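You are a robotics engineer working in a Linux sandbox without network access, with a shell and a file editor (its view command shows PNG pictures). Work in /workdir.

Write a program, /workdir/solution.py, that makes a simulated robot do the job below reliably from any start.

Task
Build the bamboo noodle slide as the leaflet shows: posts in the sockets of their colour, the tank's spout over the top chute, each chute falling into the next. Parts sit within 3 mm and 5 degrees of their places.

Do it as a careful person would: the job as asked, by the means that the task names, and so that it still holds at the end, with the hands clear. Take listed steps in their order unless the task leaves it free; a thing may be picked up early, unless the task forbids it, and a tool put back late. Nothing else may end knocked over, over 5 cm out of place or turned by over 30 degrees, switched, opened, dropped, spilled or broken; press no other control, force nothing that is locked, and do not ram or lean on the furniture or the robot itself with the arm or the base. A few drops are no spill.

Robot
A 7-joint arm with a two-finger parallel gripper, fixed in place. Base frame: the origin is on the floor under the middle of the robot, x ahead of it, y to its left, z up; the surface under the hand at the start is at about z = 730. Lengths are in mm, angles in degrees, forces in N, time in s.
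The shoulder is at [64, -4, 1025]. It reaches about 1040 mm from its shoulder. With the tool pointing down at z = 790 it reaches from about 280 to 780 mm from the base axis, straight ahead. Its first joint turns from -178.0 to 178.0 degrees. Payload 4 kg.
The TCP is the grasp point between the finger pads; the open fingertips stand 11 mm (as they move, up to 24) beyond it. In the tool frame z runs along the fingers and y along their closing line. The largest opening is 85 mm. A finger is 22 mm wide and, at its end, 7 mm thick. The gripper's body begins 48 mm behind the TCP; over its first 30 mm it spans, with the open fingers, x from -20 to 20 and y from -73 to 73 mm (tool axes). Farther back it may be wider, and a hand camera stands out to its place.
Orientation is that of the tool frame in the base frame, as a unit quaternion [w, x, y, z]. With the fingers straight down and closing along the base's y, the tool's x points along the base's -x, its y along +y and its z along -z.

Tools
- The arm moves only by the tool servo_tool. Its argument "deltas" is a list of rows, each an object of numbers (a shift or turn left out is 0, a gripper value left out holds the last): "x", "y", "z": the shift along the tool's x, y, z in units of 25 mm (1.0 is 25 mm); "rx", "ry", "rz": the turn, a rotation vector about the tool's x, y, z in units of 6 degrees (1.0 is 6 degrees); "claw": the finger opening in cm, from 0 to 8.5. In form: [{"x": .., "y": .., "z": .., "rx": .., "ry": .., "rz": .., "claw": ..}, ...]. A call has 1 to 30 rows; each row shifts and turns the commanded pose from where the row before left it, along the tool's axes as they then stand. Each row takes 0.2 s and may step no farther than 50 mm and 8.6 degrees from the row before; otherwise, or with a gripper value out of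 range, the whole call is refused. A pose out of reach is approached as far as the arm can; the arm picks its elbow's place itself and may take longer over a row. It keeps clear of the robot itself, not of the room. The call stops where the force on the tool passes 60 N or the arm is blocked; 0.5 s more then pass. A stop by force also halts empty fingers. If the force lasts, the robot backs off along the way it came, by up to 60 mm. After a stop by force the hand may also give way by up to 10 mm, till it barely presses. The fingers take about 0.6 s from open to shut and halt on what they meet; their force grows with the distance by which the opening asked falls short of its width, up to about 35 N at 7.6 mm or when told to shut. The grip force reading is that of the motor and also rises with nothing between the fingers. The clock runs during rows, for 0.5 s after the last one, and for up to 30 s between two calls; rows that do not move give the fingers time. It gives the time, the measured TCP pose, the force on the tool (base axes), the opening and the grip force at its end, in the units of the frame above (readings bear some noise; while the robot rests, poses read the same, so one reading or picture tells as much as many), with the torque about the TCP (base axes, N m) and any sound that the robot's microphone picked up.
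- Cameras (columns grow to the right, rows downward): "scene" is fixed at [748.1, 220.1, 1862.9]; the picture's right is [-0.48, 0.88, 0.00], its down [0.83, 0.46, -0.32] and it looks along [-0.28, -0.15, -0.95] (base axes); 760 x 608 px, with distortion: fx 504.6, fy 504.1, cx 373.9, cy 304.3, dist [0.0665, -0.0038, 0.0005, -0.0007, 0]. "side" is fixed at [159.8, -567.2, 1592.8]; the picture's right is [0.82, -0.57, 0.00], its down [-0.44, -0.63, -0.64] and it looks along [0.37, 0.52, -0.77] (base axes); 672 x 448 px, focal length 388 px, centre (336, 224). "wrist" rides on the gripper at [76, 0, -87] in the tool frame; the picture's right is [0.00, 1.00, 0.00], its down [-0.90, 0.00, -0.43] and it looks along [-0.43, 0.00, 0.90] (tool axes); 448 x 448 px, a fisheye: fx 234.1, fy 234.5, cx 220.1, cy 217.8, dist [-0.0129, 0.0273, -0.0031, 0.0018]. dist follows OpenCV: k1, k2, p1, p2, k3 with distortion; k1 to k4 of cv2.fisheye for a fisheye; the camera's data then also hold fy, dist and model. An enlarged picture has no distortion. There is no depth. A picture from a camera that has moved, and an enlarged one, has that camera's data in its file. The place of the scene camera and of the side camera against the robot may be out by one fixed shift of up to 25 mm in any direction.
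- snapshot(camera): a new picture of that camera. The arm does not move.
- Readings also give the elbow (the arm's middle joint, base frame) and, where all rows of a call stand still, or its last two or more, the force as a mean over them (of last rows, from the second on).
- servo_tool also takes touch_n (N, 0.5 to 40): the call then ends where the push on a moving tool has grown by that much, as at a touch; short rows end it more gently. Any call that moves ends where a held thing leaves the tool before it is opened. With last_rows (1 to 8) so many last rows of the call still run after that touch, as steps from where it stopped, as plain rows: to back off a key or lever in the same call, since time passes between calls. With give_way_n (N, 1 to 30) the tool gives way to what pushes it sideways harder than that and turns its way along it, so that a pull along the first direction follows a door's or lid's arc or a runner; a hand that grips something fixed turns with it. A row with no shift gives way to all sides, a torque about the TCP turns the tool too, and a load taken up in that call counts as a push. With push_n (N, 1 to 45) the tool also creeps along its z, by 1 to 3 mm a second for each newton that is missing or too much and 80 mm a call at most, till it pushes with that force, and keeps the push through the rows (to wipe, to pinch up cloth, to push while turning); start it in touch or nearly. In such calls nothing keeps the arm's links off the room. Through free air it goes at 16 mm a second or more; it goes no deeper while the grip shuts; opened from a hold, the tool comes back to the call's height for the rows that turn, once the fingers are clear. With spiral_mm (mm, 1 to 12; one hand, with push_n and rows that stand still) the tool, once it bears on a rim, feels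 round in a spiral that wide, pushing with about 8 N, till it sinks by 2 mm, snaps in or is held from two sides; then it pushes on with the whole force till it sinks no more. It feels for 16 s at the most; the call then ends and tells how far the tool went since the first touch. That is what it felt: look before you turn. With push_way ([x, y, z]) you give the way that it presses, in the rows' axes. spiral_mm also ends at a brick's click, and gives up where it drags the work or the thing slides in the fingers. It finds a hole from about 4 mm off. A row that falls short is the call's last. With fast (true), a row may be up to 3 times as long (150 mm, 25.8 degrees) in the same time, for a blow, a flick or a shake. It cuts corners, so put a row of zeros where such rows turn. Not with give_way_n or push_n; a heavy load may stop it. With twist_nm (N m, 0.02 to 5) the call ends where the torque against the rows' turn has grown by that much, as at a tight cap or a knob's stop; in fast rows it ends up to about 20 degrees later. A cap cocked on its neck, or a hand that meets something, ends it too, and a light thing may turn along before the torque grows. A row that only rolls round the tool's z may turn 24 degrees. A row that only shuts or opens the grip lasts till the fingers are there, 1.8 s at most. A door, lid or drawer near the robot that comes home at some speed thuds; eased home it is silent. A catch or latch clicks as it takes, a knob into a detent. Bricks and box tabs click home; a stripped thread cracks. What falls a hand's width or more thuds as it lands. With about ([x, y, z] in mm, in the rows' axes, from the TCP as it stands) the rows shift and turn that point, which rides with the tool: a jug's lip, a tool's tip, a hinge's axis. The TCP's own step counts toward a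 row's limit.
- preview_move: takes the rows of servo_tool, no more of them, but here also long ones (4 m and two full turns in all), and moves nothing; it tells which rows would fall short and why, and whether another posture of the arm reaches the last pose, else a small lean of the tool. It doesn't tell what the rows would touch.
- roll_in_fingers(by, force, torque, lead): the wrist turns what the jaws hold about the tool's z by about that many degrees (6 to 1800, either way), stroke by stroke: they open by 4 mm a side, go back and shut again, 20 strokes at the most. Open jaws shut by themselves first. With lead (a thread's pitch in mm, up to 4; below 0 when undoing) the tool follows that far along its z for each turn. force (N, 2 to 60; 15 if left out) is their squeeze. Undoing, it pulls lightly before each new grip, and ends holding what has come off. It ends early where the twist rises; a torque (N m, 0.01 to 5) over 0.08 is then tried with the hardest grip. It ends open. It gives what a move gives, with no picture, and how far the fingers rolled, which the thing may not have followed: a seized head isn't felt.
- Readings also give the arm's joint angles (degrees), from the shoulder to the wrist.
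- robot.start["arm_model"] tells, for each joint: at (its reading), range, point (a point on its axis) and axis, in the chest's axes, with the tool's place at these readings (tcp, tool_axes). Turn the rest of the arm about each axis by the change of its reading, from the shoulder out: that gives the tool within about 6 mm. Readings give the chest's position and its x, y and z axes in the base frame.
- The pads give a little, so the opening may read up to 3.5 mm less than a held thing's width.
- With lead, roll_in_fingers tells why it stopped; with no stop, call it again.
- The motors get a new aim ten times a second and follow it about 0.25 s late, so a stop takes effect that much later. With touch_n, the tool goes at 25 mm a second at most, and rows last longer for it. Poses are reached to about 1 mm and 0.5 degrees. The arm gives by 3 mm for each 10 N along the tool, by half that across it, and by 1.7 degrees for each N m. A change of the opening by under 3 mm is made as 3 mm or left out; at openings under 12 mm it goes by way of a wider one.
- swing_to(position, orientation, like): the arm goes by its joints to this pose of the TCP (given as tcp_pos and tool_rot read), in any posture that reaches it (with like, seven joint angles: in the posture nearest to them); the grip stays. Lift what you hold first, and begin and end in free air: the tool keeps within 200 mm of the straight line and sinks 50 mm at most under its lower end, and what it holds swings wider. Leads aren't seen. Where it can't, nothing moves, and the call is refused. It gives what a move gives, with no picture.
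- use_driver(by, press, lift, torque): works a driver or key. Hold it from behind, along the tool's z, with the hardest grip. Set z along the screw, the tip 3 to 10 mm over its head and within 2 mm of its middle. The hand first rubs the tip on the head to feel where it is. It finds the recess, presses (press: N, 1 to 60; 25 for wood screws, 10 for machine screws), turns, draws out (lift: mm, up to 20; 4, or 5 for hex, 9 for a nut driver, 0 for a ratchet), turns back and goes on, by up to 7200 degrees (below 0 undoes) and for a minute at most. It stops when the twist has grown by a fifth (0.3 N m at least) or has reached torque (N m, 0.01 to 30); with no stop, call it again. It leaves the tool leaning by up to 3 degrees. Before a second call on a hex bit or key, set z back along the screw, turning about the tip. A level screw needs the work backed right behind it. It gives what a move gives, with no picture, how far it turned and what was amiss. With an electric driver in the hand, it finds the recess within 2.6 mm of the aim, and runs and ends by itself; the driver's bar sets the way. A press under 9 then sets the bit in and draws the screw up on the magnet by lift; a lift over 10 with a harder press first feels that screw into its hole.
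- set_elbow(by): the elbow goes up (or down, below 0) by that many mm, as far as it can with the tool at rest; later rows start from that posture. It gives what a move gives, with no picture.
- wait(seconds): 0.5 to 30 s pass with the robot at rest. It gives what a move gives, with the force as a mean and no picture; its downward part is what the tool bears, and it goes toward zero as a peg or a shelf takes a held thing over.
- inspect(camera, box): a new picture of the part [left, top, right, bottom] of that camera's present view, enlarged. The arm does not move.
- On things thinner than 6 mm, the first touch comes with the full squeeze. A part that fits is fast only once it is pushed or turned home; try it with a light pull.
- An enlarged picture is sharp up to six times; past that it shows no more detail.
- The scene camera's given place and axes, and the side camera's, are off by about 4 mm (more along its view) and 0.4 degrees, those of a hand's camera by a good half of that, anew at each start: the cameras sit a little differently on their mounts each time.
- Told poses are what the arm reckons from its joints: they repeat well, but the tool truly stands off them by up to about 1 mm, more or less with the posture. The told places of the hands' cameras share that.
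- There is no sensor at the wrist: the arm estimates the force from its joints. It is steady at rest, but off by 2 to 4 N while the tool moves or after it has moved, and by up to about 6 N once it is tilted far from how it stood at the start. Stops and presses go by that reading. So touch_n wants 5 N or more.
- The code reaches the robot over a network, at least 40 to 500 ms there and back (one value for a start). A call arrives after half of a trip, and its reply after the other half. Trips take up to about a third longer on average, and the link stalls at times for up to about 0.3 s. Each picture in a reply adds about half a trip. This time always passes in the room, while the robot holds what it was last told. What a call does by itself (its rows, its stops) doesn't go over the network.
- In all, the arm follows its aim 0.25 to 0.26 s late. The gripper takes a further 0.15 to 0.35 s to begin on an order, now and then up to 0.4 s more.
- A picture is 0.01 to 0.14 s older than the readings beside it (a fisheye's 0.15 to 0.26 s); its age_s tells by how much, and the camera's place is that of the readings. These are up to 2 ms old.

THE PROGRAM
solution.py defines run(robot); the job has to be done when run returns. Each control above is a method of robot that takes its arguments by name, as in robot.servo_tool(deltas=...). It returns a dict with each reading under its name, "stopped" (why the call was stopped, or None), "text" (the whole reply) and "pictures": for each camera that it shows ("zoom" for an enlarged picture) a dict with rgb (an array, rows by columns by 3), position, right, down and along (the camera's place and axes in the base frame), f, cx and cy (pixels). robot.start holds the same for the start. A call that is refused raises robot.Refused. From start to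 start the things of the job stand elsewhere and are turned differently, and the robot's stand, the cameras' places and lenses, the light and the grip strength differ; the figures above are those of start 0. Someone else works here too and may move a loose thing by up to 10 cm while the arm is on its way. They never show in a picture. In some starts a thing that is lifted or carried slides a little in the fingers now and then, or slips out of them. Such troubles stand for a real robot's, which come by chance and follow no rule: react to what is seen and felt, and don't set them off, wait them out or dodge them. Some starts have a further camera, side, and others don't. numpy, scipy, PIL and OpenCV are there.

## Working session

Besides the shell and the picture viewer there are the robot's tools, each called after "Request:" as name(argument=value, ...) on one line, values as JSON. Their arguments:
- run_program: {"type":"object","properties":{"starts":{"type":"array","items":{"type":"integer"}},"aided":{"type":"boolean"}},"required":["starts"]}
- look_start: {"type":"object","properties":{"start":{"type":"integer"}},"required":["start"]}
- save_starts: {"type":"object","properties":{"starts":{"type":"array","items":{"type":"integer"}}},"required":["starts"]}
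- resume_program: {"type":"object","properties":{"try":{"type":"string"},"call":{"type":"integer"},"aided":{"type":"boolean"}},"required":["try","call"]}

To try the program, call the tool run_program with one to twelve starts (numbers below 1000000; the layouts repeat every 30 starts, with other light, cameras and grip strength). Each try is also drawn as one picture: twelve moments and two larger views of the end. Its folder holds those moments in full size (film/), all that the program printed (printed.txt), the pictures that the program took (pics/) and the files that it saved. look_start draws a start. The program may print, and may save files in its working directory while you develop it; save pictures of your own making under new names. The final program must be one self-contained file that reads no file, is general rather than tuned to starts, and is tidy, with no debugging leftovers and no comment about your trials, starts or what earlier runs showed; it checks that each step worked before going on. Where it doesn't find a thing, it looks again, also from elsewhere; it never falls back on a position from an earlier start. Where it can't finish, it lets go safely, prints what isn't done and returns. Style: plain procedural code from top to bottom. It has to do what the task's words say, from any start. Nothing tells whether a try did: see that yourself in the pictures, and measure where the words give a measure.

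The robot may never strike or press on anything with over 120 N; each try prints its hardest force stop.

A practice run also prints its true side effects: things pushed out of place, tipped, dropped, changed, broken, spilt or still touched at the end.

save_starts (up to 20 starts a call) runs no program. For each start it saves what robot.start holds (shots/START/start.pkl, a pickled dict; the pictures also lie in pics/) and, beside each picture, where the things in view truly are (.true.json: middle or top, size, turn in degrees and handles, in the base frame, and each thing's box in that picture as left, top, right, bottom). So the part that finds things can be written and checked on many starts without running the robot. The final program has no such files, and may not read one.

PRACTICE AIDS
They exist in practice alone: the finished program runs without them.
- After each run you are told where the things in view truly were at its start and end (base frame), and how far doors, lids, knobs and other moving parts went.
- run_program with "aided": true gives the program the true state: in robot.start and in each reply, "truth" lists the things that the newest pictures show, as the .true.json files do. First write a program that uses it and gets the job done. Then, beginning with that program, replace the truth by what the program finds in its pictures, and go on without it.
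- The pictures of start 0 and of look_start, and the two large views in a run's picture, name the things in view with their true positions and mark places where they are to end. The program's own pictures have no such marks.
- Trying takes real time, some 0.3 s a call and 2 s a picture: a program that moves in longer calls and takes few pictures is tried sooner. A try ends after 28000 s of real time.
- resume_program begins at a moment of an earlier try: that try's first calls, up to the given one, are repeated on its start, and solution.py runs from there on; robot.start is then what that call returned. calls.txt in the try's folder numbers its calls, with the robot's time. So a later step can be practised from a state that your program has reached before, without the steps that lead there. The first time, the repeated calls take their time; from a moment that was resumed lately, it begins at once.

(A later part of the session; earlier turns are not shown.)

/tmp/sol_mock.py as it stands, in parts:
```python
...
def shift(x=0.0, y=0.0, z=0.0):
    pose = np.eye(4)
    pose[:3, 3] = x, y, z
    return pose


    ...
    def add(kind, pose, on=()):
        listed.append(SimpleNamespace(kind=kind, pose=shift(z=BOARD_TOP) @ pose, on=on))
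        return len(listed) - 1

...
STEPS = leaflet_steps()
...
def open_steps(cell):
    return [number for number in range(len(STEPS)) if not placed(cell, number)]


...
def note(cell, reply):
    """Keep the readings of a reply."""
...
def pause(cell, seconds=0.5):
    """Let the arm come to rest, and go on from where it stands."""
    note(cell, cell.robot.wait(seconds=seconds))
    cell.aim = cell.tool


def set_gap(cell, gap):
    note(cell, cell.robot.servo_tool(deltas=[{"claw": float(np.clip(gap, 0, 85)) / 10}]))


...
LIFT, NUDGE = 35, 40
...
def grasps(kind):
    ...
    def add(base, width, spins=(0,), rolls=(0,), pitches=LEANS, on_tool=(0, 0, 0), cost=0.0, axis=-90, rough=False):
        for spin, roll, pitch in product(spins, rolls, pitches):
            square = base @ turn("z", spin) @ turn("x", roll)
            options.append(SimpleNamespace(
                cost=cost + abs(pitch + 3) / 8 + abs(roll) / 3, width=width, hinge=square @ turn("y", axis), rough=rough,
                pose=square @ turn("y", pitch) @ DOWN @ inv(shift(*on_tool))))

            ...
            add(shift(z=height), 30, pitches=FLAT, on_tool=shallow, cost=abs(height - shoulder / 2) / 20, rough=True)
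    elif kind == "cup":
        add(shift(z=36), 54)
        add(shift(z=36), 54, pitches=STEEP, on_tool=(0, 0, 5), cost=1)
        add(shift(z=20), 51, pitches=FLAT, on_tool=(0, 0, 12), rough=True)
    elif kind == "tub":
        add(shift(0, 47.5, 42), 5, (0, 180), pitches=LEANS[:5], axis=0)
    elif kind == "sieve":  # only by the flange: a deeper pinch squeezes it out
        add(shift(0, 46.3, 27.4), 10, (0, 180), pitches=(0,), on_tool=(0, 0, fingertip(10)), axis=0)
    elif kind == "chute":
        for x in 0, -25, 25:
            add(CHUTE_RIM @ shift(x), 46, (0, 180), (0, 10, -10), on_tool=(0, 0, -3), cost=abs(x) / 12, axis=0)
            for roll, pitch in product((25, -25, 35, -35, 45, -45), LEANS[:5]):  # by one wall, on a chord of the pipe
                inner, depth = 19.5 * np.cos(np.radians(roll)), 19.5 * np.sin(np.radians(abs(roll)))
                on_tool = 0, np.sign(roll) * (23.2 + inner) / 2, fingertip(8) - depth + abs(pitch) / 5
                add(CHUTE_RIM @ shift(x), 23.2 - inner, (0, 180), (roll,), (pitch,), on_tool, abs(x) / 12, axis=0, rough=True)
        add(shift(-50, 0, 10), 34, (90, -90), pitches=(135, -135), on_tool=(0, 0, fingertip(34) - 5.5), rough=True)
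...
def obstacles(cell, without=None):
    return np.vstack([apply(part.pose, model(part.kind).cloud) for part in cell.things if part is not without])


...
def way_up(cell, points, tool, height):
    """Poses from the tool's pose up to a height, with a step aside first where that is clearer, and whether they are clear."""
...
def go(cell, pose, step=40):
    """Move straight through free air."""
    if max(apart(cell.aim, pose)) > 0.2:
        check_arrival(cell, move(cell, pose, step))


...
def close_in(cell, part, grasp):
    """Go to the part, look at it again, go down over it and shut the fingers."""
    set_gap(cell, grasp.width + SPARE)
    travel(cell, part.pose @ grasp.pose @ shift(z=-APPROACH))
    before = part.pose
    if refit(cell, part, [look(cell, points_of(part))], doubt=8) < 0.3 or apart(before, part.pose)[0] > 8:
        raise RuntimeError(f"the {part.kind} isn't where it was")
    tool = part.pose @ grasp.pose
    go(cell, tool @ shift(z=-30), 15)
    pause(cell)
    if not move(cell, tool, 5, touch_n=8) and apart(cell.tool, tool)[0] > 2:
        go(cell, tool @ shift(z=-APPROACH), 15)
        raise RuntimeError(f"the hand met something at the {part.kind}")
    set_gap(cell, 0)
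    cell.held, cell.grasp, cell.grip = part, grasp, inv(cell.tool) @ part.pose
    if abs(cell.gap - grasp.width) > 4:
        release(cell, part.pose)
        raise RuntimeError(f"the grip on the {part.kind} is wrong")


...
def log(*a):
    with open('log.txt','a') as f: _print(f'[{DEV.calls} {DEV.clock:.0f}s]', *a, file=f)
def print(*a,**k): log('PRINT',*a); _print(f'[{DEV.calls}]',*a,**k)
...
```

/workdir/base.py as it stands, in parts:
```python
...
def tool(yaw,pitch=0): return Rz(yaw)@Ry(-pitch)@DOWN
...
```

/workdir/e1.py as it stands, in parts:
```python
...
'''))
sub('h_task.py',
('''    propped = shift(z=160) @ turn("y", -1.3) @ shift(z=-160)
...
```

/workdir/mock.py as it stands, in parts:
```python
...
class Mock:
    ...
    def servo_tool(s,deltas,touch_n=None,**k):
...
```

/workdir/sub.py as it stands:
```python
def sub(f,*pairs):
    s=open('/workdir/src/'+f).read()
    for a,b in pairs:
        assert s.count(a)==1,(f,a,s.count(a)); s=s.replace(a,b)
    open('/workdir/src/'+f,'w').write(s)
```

Request:
run_program(starts=[12,13,2,1,14,15])

```text
start 12: the program ran to its end; ended at 1717 s after 1320 calls; force stops 0; side effects: none; picture: runs/019_start12/film.png
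truly, at the start (base frame, mm): noodle slide board middle [512.0, 89.0, 752.0], turned -89.0 degrees; short bamboo post middle [339.0, 175.0, 758.0], turned -175.0 degrees; short bamboo post middle [704.0, 272.0, 758.0], turned -156.0 degrees; medium bamboo post middle [401.0, 364.0, 784.0], turned -161.0 degrees; medium bamboo post middle [450.0, 308.0, 784.0], turned 118.0 degrees; long bamboo post middle [694.0, 64.0, 808.0], turned 73.0 degrees; long bamboo post middle [583.0, 545.0, 808.0], turned -131.0 degrees; tank bamboo post middle [457.0, 443.0, 836.0], turned -165.0 degrees; bamboo chute middle [523.0, 385.0, 758.0], turned -87.0 degrees; bamboo chute middle [600.0, 396.0, 758.0], turned -90.0 degrees; bamboo chute middle [862.0, 304.0, 758.0], turned 165.0 degrees; bamboo water tank middle [345.0, -378.0, 760.0], turned 108.0 degrees; tank lid middle [444.0, -323.0, 744.0], turned 63.0 degrees; catch tub middle [429.0, -189.0, 751.0], turned 97.0 degrees; bamboo sieve middle [555.0, -167.0, 746.0], turned -89.0 degrees; dipping cup middle [575.0, -433.0, 754.0], turned 134.0 degrees
truly, at the end (base frame, mm): noodle slide board middle [512.0, 89.0, 752.0], turned -89.0 degrees; short bamboo post middle [339.0, 175.0, 758.0], turned -175.0 degrees; short bamboo post middle [704.0, 272.0, 758.0], turned -156.0 degrees; medium bamboo post middle [401.0, 364.0, 784.0], turned -161.0 degrees; medium bamboo post middle [450.0, 308.0, 784.0], turned 118.0 degrees; long bamboo post middle [694.0, 64.0, 808.0], turned 73.0 degrees; long bamboo post middle [583.0, 545.0, 808.0], turned -131.0 degrees; tank bamboo post middle [457.0, 443.0, 836.0], turned -165.0 degrees; bamboo chute middle [523.0, 385.0, 758.0], turned -87.0 degrees; bamboo chute middle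 [600.0, 396.0, 758.0], turned -90.0 degrees; bamboo chute middle [862.0, 304.0, 758.0], turned 165.0 degrees; bamboo water tank middle [345.0, -378.0, 760.0], turned 108.0 degrees; tank lid middle [444.0, -323.0, 744.0], turned 63.0 degrees; catch tub middle [429.0, -189.0, 751.0], turned 97.0 degrees; bamboo sieve middle [554.0, -175.0, 746.0], turned -91.0 degrees; dipping cup middle [575.0, -433.0, 754.0], turned 134.0 degrees

start 13: the program ran to its end; ended at 1733 s after 1123 calls; force stops 0; side effects: none; picture: runs/019_start13/film.png
truly, at the start (base frame, mm): noodle slide board middle [468.0, 30.0, 752.0], turned -90.0 degrees; short bamboo post middle [712.0, 118.0, 758.0], turned 2.0 degrees; short bamboo post middle [563.0, 524.0, 758.0], turned 148.0 degrees; medium bamboo post middle [336.0, 277.0, 784.0], turned 84.0 degrees; medium bamboo post middle [334.0, 331.0, 784.0], turned 40.0 degrees; long bamboo post middle [371.0, 475.0, 808.0], turned 25.0 degrees; long bamboo post middle [399.0, 295.0, 808.0], turned -134.0 degrees; tank bamboo post middle [396.0, 395.0, 836.0], turned 151.0 degrees; bamboo chute middle [474.0, 353.0, 758.0], turned -95.0 degrees; bamboo chute middle [550.0, 346.0, 758.0], turned -90.0 degrees; bamboo chute middle [791.0, 328.0, 758.0], turned -38.0 degrees; bamboo water tank middle [376.0, -330.0, 760.0], turned -2.0 degrees; tank lid middle [534.0, -350.0, 744.0], turned 128.0 degrees; catch tub middle [383.0, -206.0, 751.0], turned -97.0 degrees; bamboo sieve middle [520.0, -220.0, 746.0], turned 179.0 degrees; dipping cup middle [607.0, -492.0, 754.0], turned -42.0 degrees
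truly, at the end (base frame, mm): noodle slide board middle [468.0, 30.0, 752.0], turned -90.0 degrees; short bamboo post middle [712.0, 118.0, 758.0], turned 2.0 degrees; short bamboo post middle [563.0, 524.0, 758.0], turned 148.0 degrees; medium bamboo post middle [336.0, 277.0, 784.0], turned 84.0 degrees; medium bamboo post middle [334.0, 331.0, 784.0], turned 40.0 degrees; long bamboo post middle [371.0, 475.0, 808.0], turned 25.0 degrees; long bamboo post middle [399.0, 295.0, 808.0], turned -134.0 degrees; tank bamboo post middle [396.0, 395.0, 836.0], turned 151.0 degrees; bamboo chute middle [474.0, 353.0, 758.0], turned -95.0 degrees; bamboo chute middle [550.0, 346.0, 758.0], turned -90.0 degrees; bamboo chute middle [791.0, 328.0, 758.0], turned -38.0 degrees; bamboo water tank middle [376.0, -330.0, 760.0], turned -2.0 degrees; tank lid middle [534.0, -350.0, 744.0], turned 128.0 degrees; catch tub middle [383.0, -206.0, 751.0], turned -97.0 degrees; bamboo sieve middle [522.0, -214.0, 746.0], turned 166.0 degrees; dipping cup middle [607.0, -492.0, 754.0], turned -42.0 degrees

start 2: the program ran to its end; ended at 1702 s after 1311 calls; force stops 0; side effects: none; picture: runs/019_start2/film.png
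truly, at the start (base frame, mm): noodle slide board middle [468.0, 130.0, 752.0], turned -90.0 degrees; short bamboo post middle [297.0, 327.0, 758.0], turned -6.0 degrees; short bamboo post middle [628.0, 401.0, 758.0], turned 178.0 degrees; medium bamboo post middle [303.0, 566.0, 784.0], turned 151.0 degrees; medium bamboo post middle [335.0, 391.0, 784.0], turned 3.0 degrees; long bamboo post middle [668.0, 336.0, 808.0], turned -176.0 degrees; long bamboo post middle [412.0, 376.0, 808.0], turned 51.0 degrees; tank bamboo post middle [401.0, 532.0, 836.0], turned -78.0 degrees; bamboo chute middle [484.0, 433.0, 758.0], turned -91.0 degrees; bamboo chute middle [537.0, 600.0, 758.0], turned 177.0 degrees; bamboo chute middle [689.0, 467.0, 758.0], turned -176.0 degrees; bamboo water tank middle [311.0, -261.0, 760.0], turned -108.0 degrees; tank lid middle [488.0, -293.0, 744.0], turned 4.0 degrees; catch tub middle [384.0, -135.0, 751.0], turned -91.0 degrees; bamboo sieve middle [518.0, -133.0, 746.0], turned -89.0 degrees; dipping cup middle [457.0, -410.0, 754.0], turned 51.0 degrees
truly, at the end (base frame, mm): noodle slide board middle [468.0, 130.0, 752.0], turned -90.0 degrees; short bamboo post middle [297.0, 327.0, 758.0], turned -6.0 degrees; short bamboo post middle [628.0, 401.0, 758.0], turned 178.0 degrees; medium bamboo post middle [303.0, 566.0, 784.0], turned 151.0 degrees; medium bamboo post middle [335.0, 391.0, 784.0], turned 3.0 degrees; long bamboo post middle [668.0, 336.0, 808.0], turned -176.0 degrees; long bamboo post middle [412.0, 376.0, 808.0], turned 51.0 degrees; tank bamboo post middle [401.0, 532.0, 836.0], turned -78.0 degrees; bamboo chute middle [484.0, 433.0, 758.0], turned -91.0 degrees; bamboo chute middle [537.0,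 600.0, 758.0], turned 177.0 degrees; bamboo chute middle [689.0, 467.0, 758.0], turned -176.0 degrees; bamboo water tank middle [311.0, -261.0, 760.0], turned -108.0 degrees; tank lid middle [488.0, -293.0, 744.0], turned 4.0 degrees; catch tub middle [384.0, -135.0, 751.0], turned -91.0 degrees; bamboo sieve middle [521.0, -127.0, 746.0], turned -92.0 degrees; dipping cup middle [457.0, -410.0, 754.0], turned 51.0 degrees

start 1: the program ran to its end; ended at 1340 s after 1045 calls; force stops 0; side effects: none; picture: runs/019_start1/film.png
truly, at the start (base frame, mm): noodle slide board middle [468.0, 180.0, 752.0], turned -90.0 degrees; short bamboo post middle [399.0, 389.0, 758.0], turned 42.0 degrees; short bamboo post middle [343.0, 453.0, 758.0], turned -44.0 degrees; medium bamboo post middle [291.0, 322.0, 784.0], turned -57.0 degrees; medium bamboo post middle [406.0, 459.0, 784.0], turned -48.0 degrees; long bamboo post middle [464.0, 691.0, 808.0], turned 81.0 degrees; long bamboo post middle [686.0, 530.0, 808.0], turned -121.0 degrees; tank bamboo post middle [397.0, 543.0, 836.0], turned -158.0 degrees; bamboo chute middle [497.0, 477.0, 758.0], turned -94.0 degrees; bamboo chute middle [587.0, 482.0, 758.0], turned -84.0 degrees; bamboo chute middle [772.0, 314.0, 758.0], turned 61.0 degrees; bamboo water tank middle [342.0, -303.0, 760.0], turned -111.0 degrees; tank lid middle [445.0, -280.0, 744.0], turned -10.0 degrees; catch tub middle [318.0, -100.0, 751.0], turned 36.0 degrees; bamboo sieve middle [488.0, -81.0, 746.0], turned -97.0 degrees; dipping cup middle [518.0, -195.0, 754.0], turned -168.0 degrees
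truly, at the end (base frame, mm): noodle slide board middle [468.0, 180.0, 752.0], turned -90.0 degrees; short bamboo post middle [399.0, 389.0, 758.0], turned 42.0 degrees; short bamboo post middle [343.0, 453.0, 758.0], turned -44.0 degrees; medium bamboo post middle [291.0, 322.0, 784.0], turned -57.0 degrees; medium bamboo post middle [406.0, 459.0, 784.0], turned -48.0 degrees; long bamboo post middle [464.0, 691.0, 808.0], turned 81.0 degrees; long bamboo post middle [686.0, 530.0, 808.0], turned -121.0 degrees; tank bamboo post middle [397.0, 543.0, 836.0], turned -158.0 degrees; bamboo chute middle [497.0, 477.0, 758.0], turned -94.0 degrees; bamboo chute middle [587.0, 482.0, 758.0], turned -84.0 degrees; bamboo chute middle [772.0, 314.0, 758.0], turned 61.0 degrees; bamboo water tank middle [342.0, -303.0, 760.0], turned -111.0 degrees; tank lid middle [445.0, -280.0, 744.0], turned -10.0 degrees; catch tub middle [318.0, -100.0, 751.0], turned 36.0 degrees; bamboo sieve middle [489.0, -77.0, 746.0], turned -91.0 degrees; dipping cup middle [518.0, -195.0, 754.0], turned -168.0 degrees

start 14: the program ran to its end; ended at 1676 s after 1248 calls; force stops 0; side effects: none; picture: runs/019_start14/film.png
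truly, at the start (base frame, mm): noodle slide board middle [468.0, 130.0, 752.0], turned -90.0 degrees; short bamboo post middle [290.0, 175.0, 758.0], turned 83.0 degrees; short bamboo post middle [357.0, 538.0, 758.0], turned 48.0 degrees; medium bamboo post middle [295.0, 468.0, 784.0], turned -144.0 degrees; medium bamboo post middle [341.0, 334.0, 784.0], turned -88.0 degrees; long bamboo post middle [640.0, 296.0, 808.0], turned 138.0 degrees; long bamboo post middle [509.0, 584.0, 808.0], turned -82.0 degrees; tank bamboo post middle [720.0, 358.0, 836.0], turned 105.0 degrees; bamboo chute middle [471.0, 425.0, 758.0], turned -92.0 degrees; bamboo chute middle [548.0, 434.0, 758.0], turned -88.0 degrees; bamboo chute middle [616.0, 497.0, 758.0], turned -90.0 degrees; bamboo water tank middle [373.0, -284.0, 760.0], turned -129.0 degrees; tank lid middle [480.0, -259.0, 744.0], turned 107.0 degrees; catch tub middle [349.0, -124.0, 751.0], turned 90.0 degrees; bamboo sieve middle [498.0, -147.0, 746.0], turned -88.0 degrees; dipping cup middle [567.0, -392.0, 754.0], turned 1.0 degrees
truly, at the end (base frame, mm): noodle slide board middle [468.0, 130.0, 752.0], turned -90.0 degrees; short bamboo post middle [290.0, 175.0, 758.0], turned 83.0 degrees; short bamboo post middle [357.0, 538.0, 758.0], turned 48.0 degrees; medium bamboo post middle [295.0, 468.0, 784.0], turned -144.0 degrees; medium bamboo post middle [341.0, 334.0, 784.0], turned -88.0 degrees; long bamboo post middle [640.0, 296.0, 808.0], turned 138.0 degrees; long bamboo post middle [509.0, 584.0, 808.0], turned -82.0 degrees; tank bamboo post middle [720.0, 358.0, 836.0], turned 105.0 degrees; bamboo chute middle [471.0, 425.0, 758.0], turned -92.0 degrees; bamboo chute middle [548.0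, 434.0, 758.0], turned -88.0 degrees; bamboo chute middle [616.0, 497.0, 758.0], turned -90.0 degrees; bamboo water tank middle [373.0, -284.0, 760.0], turned -129.0 degrees; tank lid middle [480.0, -259.0, 744.0], turned 107.0 degrees; catch tub middle [349.0, -124.0, 751.0], turned 90.0 degrees; bamboo sieve middle [497.0, -154.0, 746.0], turned -88.0 degrees; dipping cup middle [567.0, -392.0, 754.0], turned 1.0 degrees

start 15: the program ran to its end; ended at 1521 s after 1059 calls; force stops 0; side effects: none; picture: runs/019_start15/film.png
truly, at the start (base frame, mm): noodle slide board middle [515.0, -13.0, 752.0], turned -85.0 degrees; short bamboo post middle [448.0, 346.0, 758.0], turned 10.0 degrees; short bamboo post middle [539.0, 446.0, 758.0], turned -127.0 degrees; medium bamboo post middle [377.0, 316.0, 784.0], turned -146.0 degrees; medium bamboo post middle [427.0, 246.0, 784.0], turned 162.0 degrees; long bamboo post middle [342.0, 386.0, 808.0], turned -106.0 degrees; long bamboo post middle [464.0, 495.0, 808.0], turned 114.0 degrees; tank bamboo post middle [415.0, 419.0, 836.0], turned 81.0 degrees; bamboo chute middle [516.0, 286.0, 758.0], turned -92.0 degrees; bamboo chute middle [606.0, 319.0, 758.0], turned -93.0 degrees; bamboo chute middle [882.0, 111.0, 758.0], turned 131.0 degrees; bamboo water tank middle [389.0, -512.0, 760.0], turned 61.0 degrees; tank lid middle [541.0, -538.0, 744.0], turned -116.0 degrees; catch tub middle [428.0, -302.0, 751.0], turned -15.0 degrees; bamboo sieve middle [577.0, -313.0, 746.0], turned -91.0 degrees; dipping cup middle [636.0, -422.0, 754.0], turned -99.0 degrees
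truly, at the end (base frame, mm): noodle slide board middle [515.0, -13.0, 752.0], turned -85.0 degrees; short bamboo post middle [448.0, 346.0, 758.0], turned 10.0 degrees; short bamboo post middle [539.0, 446.0, 758.0], turned -127.0 degrees; medium bamboo post middle [377.0, 316.0, 784.0], turned -146.0 degrees; medium bamboo post middle [427.0, 246.0, 784.0], turned 162.0 degrees; long bamboo post middle [342.0, 386.0, 808.0], turned -106.0 degrees; long bamboo post middle [464.0, 495.0, 808.0], turned 114.0 degrees; tank bamboo post middle [415.0, 419.0, 836.0], turned 81.0 degrees; bamboo chute middle [516.0, 286.0, 758.0], turned -92.0 degrees; bamboo chute middle [606.0, 319.0, 758.0], turned -93.0 degrees; bamboo chute middle [882.0, 111.0, 758.0], turned 131.0 degrees; bamboo water tank middle [389.0, -512.0, 760.0], turned 61.0 degrees; tank lid middle [541.0, -538.0, 744.0], turned -116.0 degrees; catch tub middle [428.0, -302.0, 751.0], turned -15.0 degrees; bamboo sieve middle [562.0, -334.0, 746.0], turned -80.0 degrees; dipping cup middle [636.0, -422.0, 754.0], turned -99.0 degrees
```

```bash
cd /workdir; python - <<'E'
import glob,re,collections,numpy as np
R=collections.defaultdict(list)
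for f in glob.glob('runs/019_start*/log.txt'):
    for l in open(f):
        if 'TRIAL' in l:
            w=l.split('TRIAL')[1].split(); R[tuple(map(float,w[:3]))].append(w[3:])
for k in sorted(R,key=lambda k:(k[1],k[0],k[2])):
    ok=[w for w in R[k] if w[0]=='OK']; bad=[' '.join(w[1:])[-14:] for w in R[k] if w[0]!='OK']
    a=np.array([[w[1],w[2],w[5],w[7],w[9]] for w in ok],float).reshape(-1,5)
    print(k,len(ok),'/',len(R[k]),a.mean(0).round(1),a.std(0).round(1),'min gap',a[:,1].min(initial=99),bad)
E
```

```text
(43.8, 25.9, 0.0) 9 / 10 [ 8.9  8.9 45.2 27.1  4.3] [0.8 0.8 0.2 1.  3.5] min gap 8.0 ['as slipped out']
(43.8, 25.9, 7.0) 9 / 11 [ 9.   9.  45.2 26.7  4.8] [0.9 0.9 0.2 1.5 3.2] min gap 8.4 [' met something', ' met something']
(45.0, 25.9, 0.0) 9 / 9 [ 8.9  8.8 45.5 27.3  4.1] [0.9 1.  0.6 0.4 2.7] min gap 8.0 []
(45.0, 25.9, 7.0) 10 / 10 [ 8.8  8.8 45.9 28.   3.2] [0.8 0.8 0.4 0.9 2.3] min gap 8.4 []
(46.3, 25.9, 0.0) 8 / 9 [ 8.7  8.7 45.9 28.6  3.2] [0.8 0.8 0.5 0.9 2.4] min gap 8.1 ['as slipped out']
(46.3, 25.9, 7.0) 9 / 10 [ 8.9  8.9 46.2 28.9  4.3] [1.  1.  0.3 1.  2.5] min gap 8.4 [' met something']
(47.5, 25.9, 0.0) 9 / 11 [ 9.   9.  46.4 30.1  2.9] [1.  1.  0.5 1.6 1.9] min gap 8.4 ['as slipped out', 'as slipped out']
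(47.5, 25.9, 7.0) 8 / 8 [ 8.8  8.7 46.9 31.1  3.5] [0.7 0.7 0.7 3.  1.7] min gap 8.0 []
(43.8, 27.4, 0.0) 10 / 10 [ 8.8  8.8 45.  26.3  1.1] [1.1 1.1 0.2 0.9 0.4] min gap 8.0 []
(43.8, 27.4, 7.0) 10 / 10 [10.   9.9 45.3 27.   0.8] [1.1 1.2 0.1 1.2 0.6] min gap 8.0 []
(45.0, 27.4, 0.0) 9 / 11 [ 9.8  9.6 45.8 28.2  0.4] [1.3 1.3 0.4 0.7 0.3] min gap 8.0 ['as slipped out', 'as slipped out']
(45.0, 27.4, 7.0) 11 / 11 [ 9.1  9.  45.7 28.2  0.6] [1.3 1.3 0.4 0.8 0.6] min gap 8.0 []
(46.3, 27.4, 0.0) 8 / 9 [ 9.9  9.9 46.2 28.8  0.7] [1.3 1.3 0.6 0.5 0.4] min gap 8.4 ['sieve is wrong']
(46.3, 27.4, 7.0) 11 / 11 [ 9.4  9.4 45.9 28.6  0.6] [1.1 1.2 0.5 0.3 0.4] min gap 8.0 []
(47.5, 27.4, 0.0) 7 / 7 [ 9.1  9.  46.2 29.   0.6] [1.2 1.3 0.4 0.4 0.3] min gap 8.0 []
(47.5, 27.4, 7.0) 10 / 10 [ 9.2  9.2 46.1 29.1  0.6] [1.1 1.1 0.5 0.4 0.6] min gap 8.4 []
(43.8, 28.9, 0.0) 3 / 10 [ 8.3  8.1 45.  26.5  1.5] [0.2 0.2 0.3 0.6 0.1] min gap 8.0 ['sieve is wrong', 'sieve is wrong', 'sieve is wrong', 'sieve is wrong', 'sieve is wrong', 'sieve is wrong', 'as slipped out']
(43.8, 28.9, 7.0) 8 / 12 [ 8.8  8.8 45.1 27.4  1. ] [0.9 0.9 0.2 1.2 0.5] min gap 8.0 ['in the fingers', 'in the fingers', 'in the fingers', 'in the fingers']
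(45.0, 28.9, 0.0) 7 / 10 [ 9.   9.  45.8 29.2  0.6] [1.4 1.4 0.3 0.3 0.5] min gap 8.0 ['sieve is wrong', 'sieve is wrong', 'as slipped out']
(45.0, 28.9, 7.0) 7 / 13 [ 9.2  8.2 45.6 28.7  0.4] [1.  1.3 0.6 0.8 0.2] min gap 5.9 ['in the fingers', 'in the fingers', ' met something', 'ere it was put', 'ere it was put', 'in the fingers']
(46.3, 28.9, 0.0) 4 / 8 [ 9.8  9.8 45.9 29.5  0.3] [1.5 1.5 0.6 0.5 0.1] min gap 8.1 ['sieve is wrong', 'sieve is wrong', 'sieve is wrong', 'sieve is wrong']
(46.3, 28.9, 7.0) 10 / 12 [ 8.7  8.7 46.1 29.4  0.3] [1.1 1.1 0.5 0.1 0.1] min gap 8.0 ['in the fingers', 'in the fingers']
(47.5, 28.9, 0.0) 6 / 12 [ 8.8  8.8 46.2 29.9  0.6] [0.9 0.9 0.4 0.5 0.6] min gap 8.1 ['sieve is wrong', 'sieve is wrong', 'as slipped out', 'as slipped out', 'as slipped out', 'sieve is wrong']
(47.5, 28.9, 7.0) 7 / 12 [ 8.2  8.2 46.4 29.8  0.8] [0.3 0.3 0.4 0.5 0.9] min gap 8.0 ['in the fingers', ' met something', 'sieve is wrong', 'sieve is wrong', ' met something']
```

```bash
cd /workdir; grep -E "TRIAL [0-9.]+ (25.9|27.4) .* FAIL" runs/019_start*/log.txt | sed 's/runs.019_//; s/log.txt//' ; for s in 12 13 2 1 14 15; do echo $s $(grep -c "TRIAL.*FAIL" runs/019_start$s/log.txt) $(grep "TRIAL.* 0.0 OK\|TRIAL.* 0 OK" runs/019_start$s/log.txt | awk '{print $8}' | sort -n | tr '\n' ' ') "force" $(awk '$2=="wait" && $9>7.9 && $9<12 {print $10}' runs/019_start$s/trace.txt | sort -n | awk '{a[NR]=$1} END {print a[1],a[int(NR/4)],a[int(NR/2)],a[NR]}'); done
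```

```text
start1/:[413 569s] TRIAL 47.5 25.9 0 FAIL the sieve has slipped out
start1/:[872 1128s] TRIAL 46.3 25.9 7 FAIL the hand met something
start12/:[65 144s] TRIAL 46.3 27.4 0 FAIL the grip on the sieve is wrong
start13/:[648 1025s] TRIAL 45 27.4 0 FAIL the sieve has slipped out
start14/:[101 190s] TRIAL 47.5 25.9 0 FAIL the sieve has slipped out
start14/:[169 279s] TRIAL 43.8 25.9 0 FAIL the sieve has slipped out
start14/:[733 1015s] TRIAL 45 27.4 0 FAIL the sieve has slipped out
start14/:[778 1074s] TRIAL 46.3 25.9 0 FAIL the sieve has slipped out
start14/:[1145 1540s] TRIAL 43.8 25.9 7 FAIL the hand met something
start14/:[1190 1601s] TRIAL 43.8 25.9 7 FAIL the hand met something
12 13 8.1 8.1 8.1 8.1 8.1 8.1 8.1 8.4 9.3 9.9 11.1 force 4.4 22.5 29.7 41.4
13 5 8.1 8.1 8.1 8.1 8.1 8.4 8.4 8.4 8.4 8.4 8.4 8.4 8.4 8.4 11.2 11.2 11.2 11.2 force 16.6 20.3 23.4 29.5
2 12 8.4 8.4 9.2 9.2 9.6 10.0 10.0 10.4 10.8 10.8 11.2 force 0.1 19.3 23.4 31.4
1 3 8.0 8.0 8.0 8.0 8.4 8.4 8.4 8.4 8.4 8.4 8.4 8.4 8.4 8.7 8.7 10.3 force 14.3 19.5 21.3 27.3
14 11 8.0 8.0 8.0 8.4 8.4 8.4 8.4 8.4 8.4 8.4 8.4 8.8 8.8 10.8 10.8 force 16.8 18.4 19.9 24.4
15 3 8.1 8.5 8.5 8.5 8.5 8.5 8.5 9.9 10.3 10.3 10.8 11.3 11.3 11.3 11.3 11.3 11.3 11.3 force 15.3 19.4 22.8 29.8
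```

```bash
cd /workdir; cp src/dev_exp.py src/dev_sieve.py; python - <<'E'
from sub import sub
sub('f_plan.py',('shift(0, 46.3, 27.4)','shift(0, 45.5, 27)'))
sub('h_task.py',('''    set_gap(cell, 0)
    cell.held, cell.grasp''','''    if part.kind == "sieve":  # a hard first touch may flick it away
        set_gap(cell, grasp.width - 3)
    set_gap(cell, 0)
    cell.held, cell.grasp'''))
E
cat > src/dev_exp.py <<'E'

def build(cell, unsure, _build=build):
    rng = np.random.default_rng(int(abs(cell.robot.start['tcp_pos'][0]) * 10) + SEED)
    skip, todo = set(), {n for n in range(len(STEPS)) if rng.random() < CHANCE.get(STEPS[n].kind, 0.4)}
    _open, _take = open_steps, take
    globals()['open_steps'] = lambda cell: [n for n in _open(cell) if n not in skip]
    def dropping(cell, job):
        _take(cell, job)
        n = open_steps(cell)[0]
        if n in todo and job.part.kind == STEPS[n].kind:
            todo.remove(n)
            h = rng.uniform(0, 150)
            up = way_up(cell, obstacles(cell, cell.held), cell.aim, cell.aim[2, 3] + h)[0]
            for pose in up: go(cell, pose)
            log('DROP', job.part.kind, round(h + LIFT), cell.tool[:3, 3]); print('DROP', job.part.kind)
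            note(cell, cell.robot.servo_tool(deltas=[{'claw': cell.gap / 10 + 0.4, 'rx': rng.uniform(-.5, .5), 'ry': rng.uniform(-.5, .5), 'z': -0.5}, {'z': -0.8}, {'z': -0.8}, {}, {}]))
            pause(cell, 1); set_gap(cell, 0); pause(cell, 1)
    globals()['take'] = dropping
    _give = give_up
    def giving(cell):
        _give(cell)
        n = open_steps(cell)[0]
        skip.add(n)
        for k, s in enumerate(STEPS):
            if skip & set(s.on): skip.add(k)
        log('SKIP', sorted(skip))
        if open_steps(cell): _build(cell, True)
    globals()['give_up'] = giving
    _build(cell, unsure)
SEED, CHANCE = 0, {'flag': 0.7, 'tank': 0.7, 'lid': 0.7, 'chute': 0.45, 'cup': 0.5, 'tub': 0.5, 'sieve': 0.5, 'red': 0.3, 'yellow': 0.3, 'blue': 0.3}
E
./mk.sh hooks; cp solution.py /tmp/sol_mock.py; time python mock.py 017_start0 | tail -5; ./mk.sh hooks exp
```

```text
MOCK: hand hits -0.1 [352.02  54.57 791.93] 264
[747] The noodle slide is built.
end 748 746 [('cup', 0.0), ('cup', 0.0), ('tub', 0.0), ('sieve', 0.0), ('red', 0.1), ('red', 0.0), ('chute', 0.1), ('yellow', 0.1), ('yellow', 0.0), ('chute', 0.1), ('white', 0.0), ('blue', 0.0), ('blue', 0.0), ('chute', 0.1), ('tank', 0.1), ('lid', 0.1), ('flag', 1.1)]
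real	1m38.125s
user	1m38.111s
sys	0m0.827s
```

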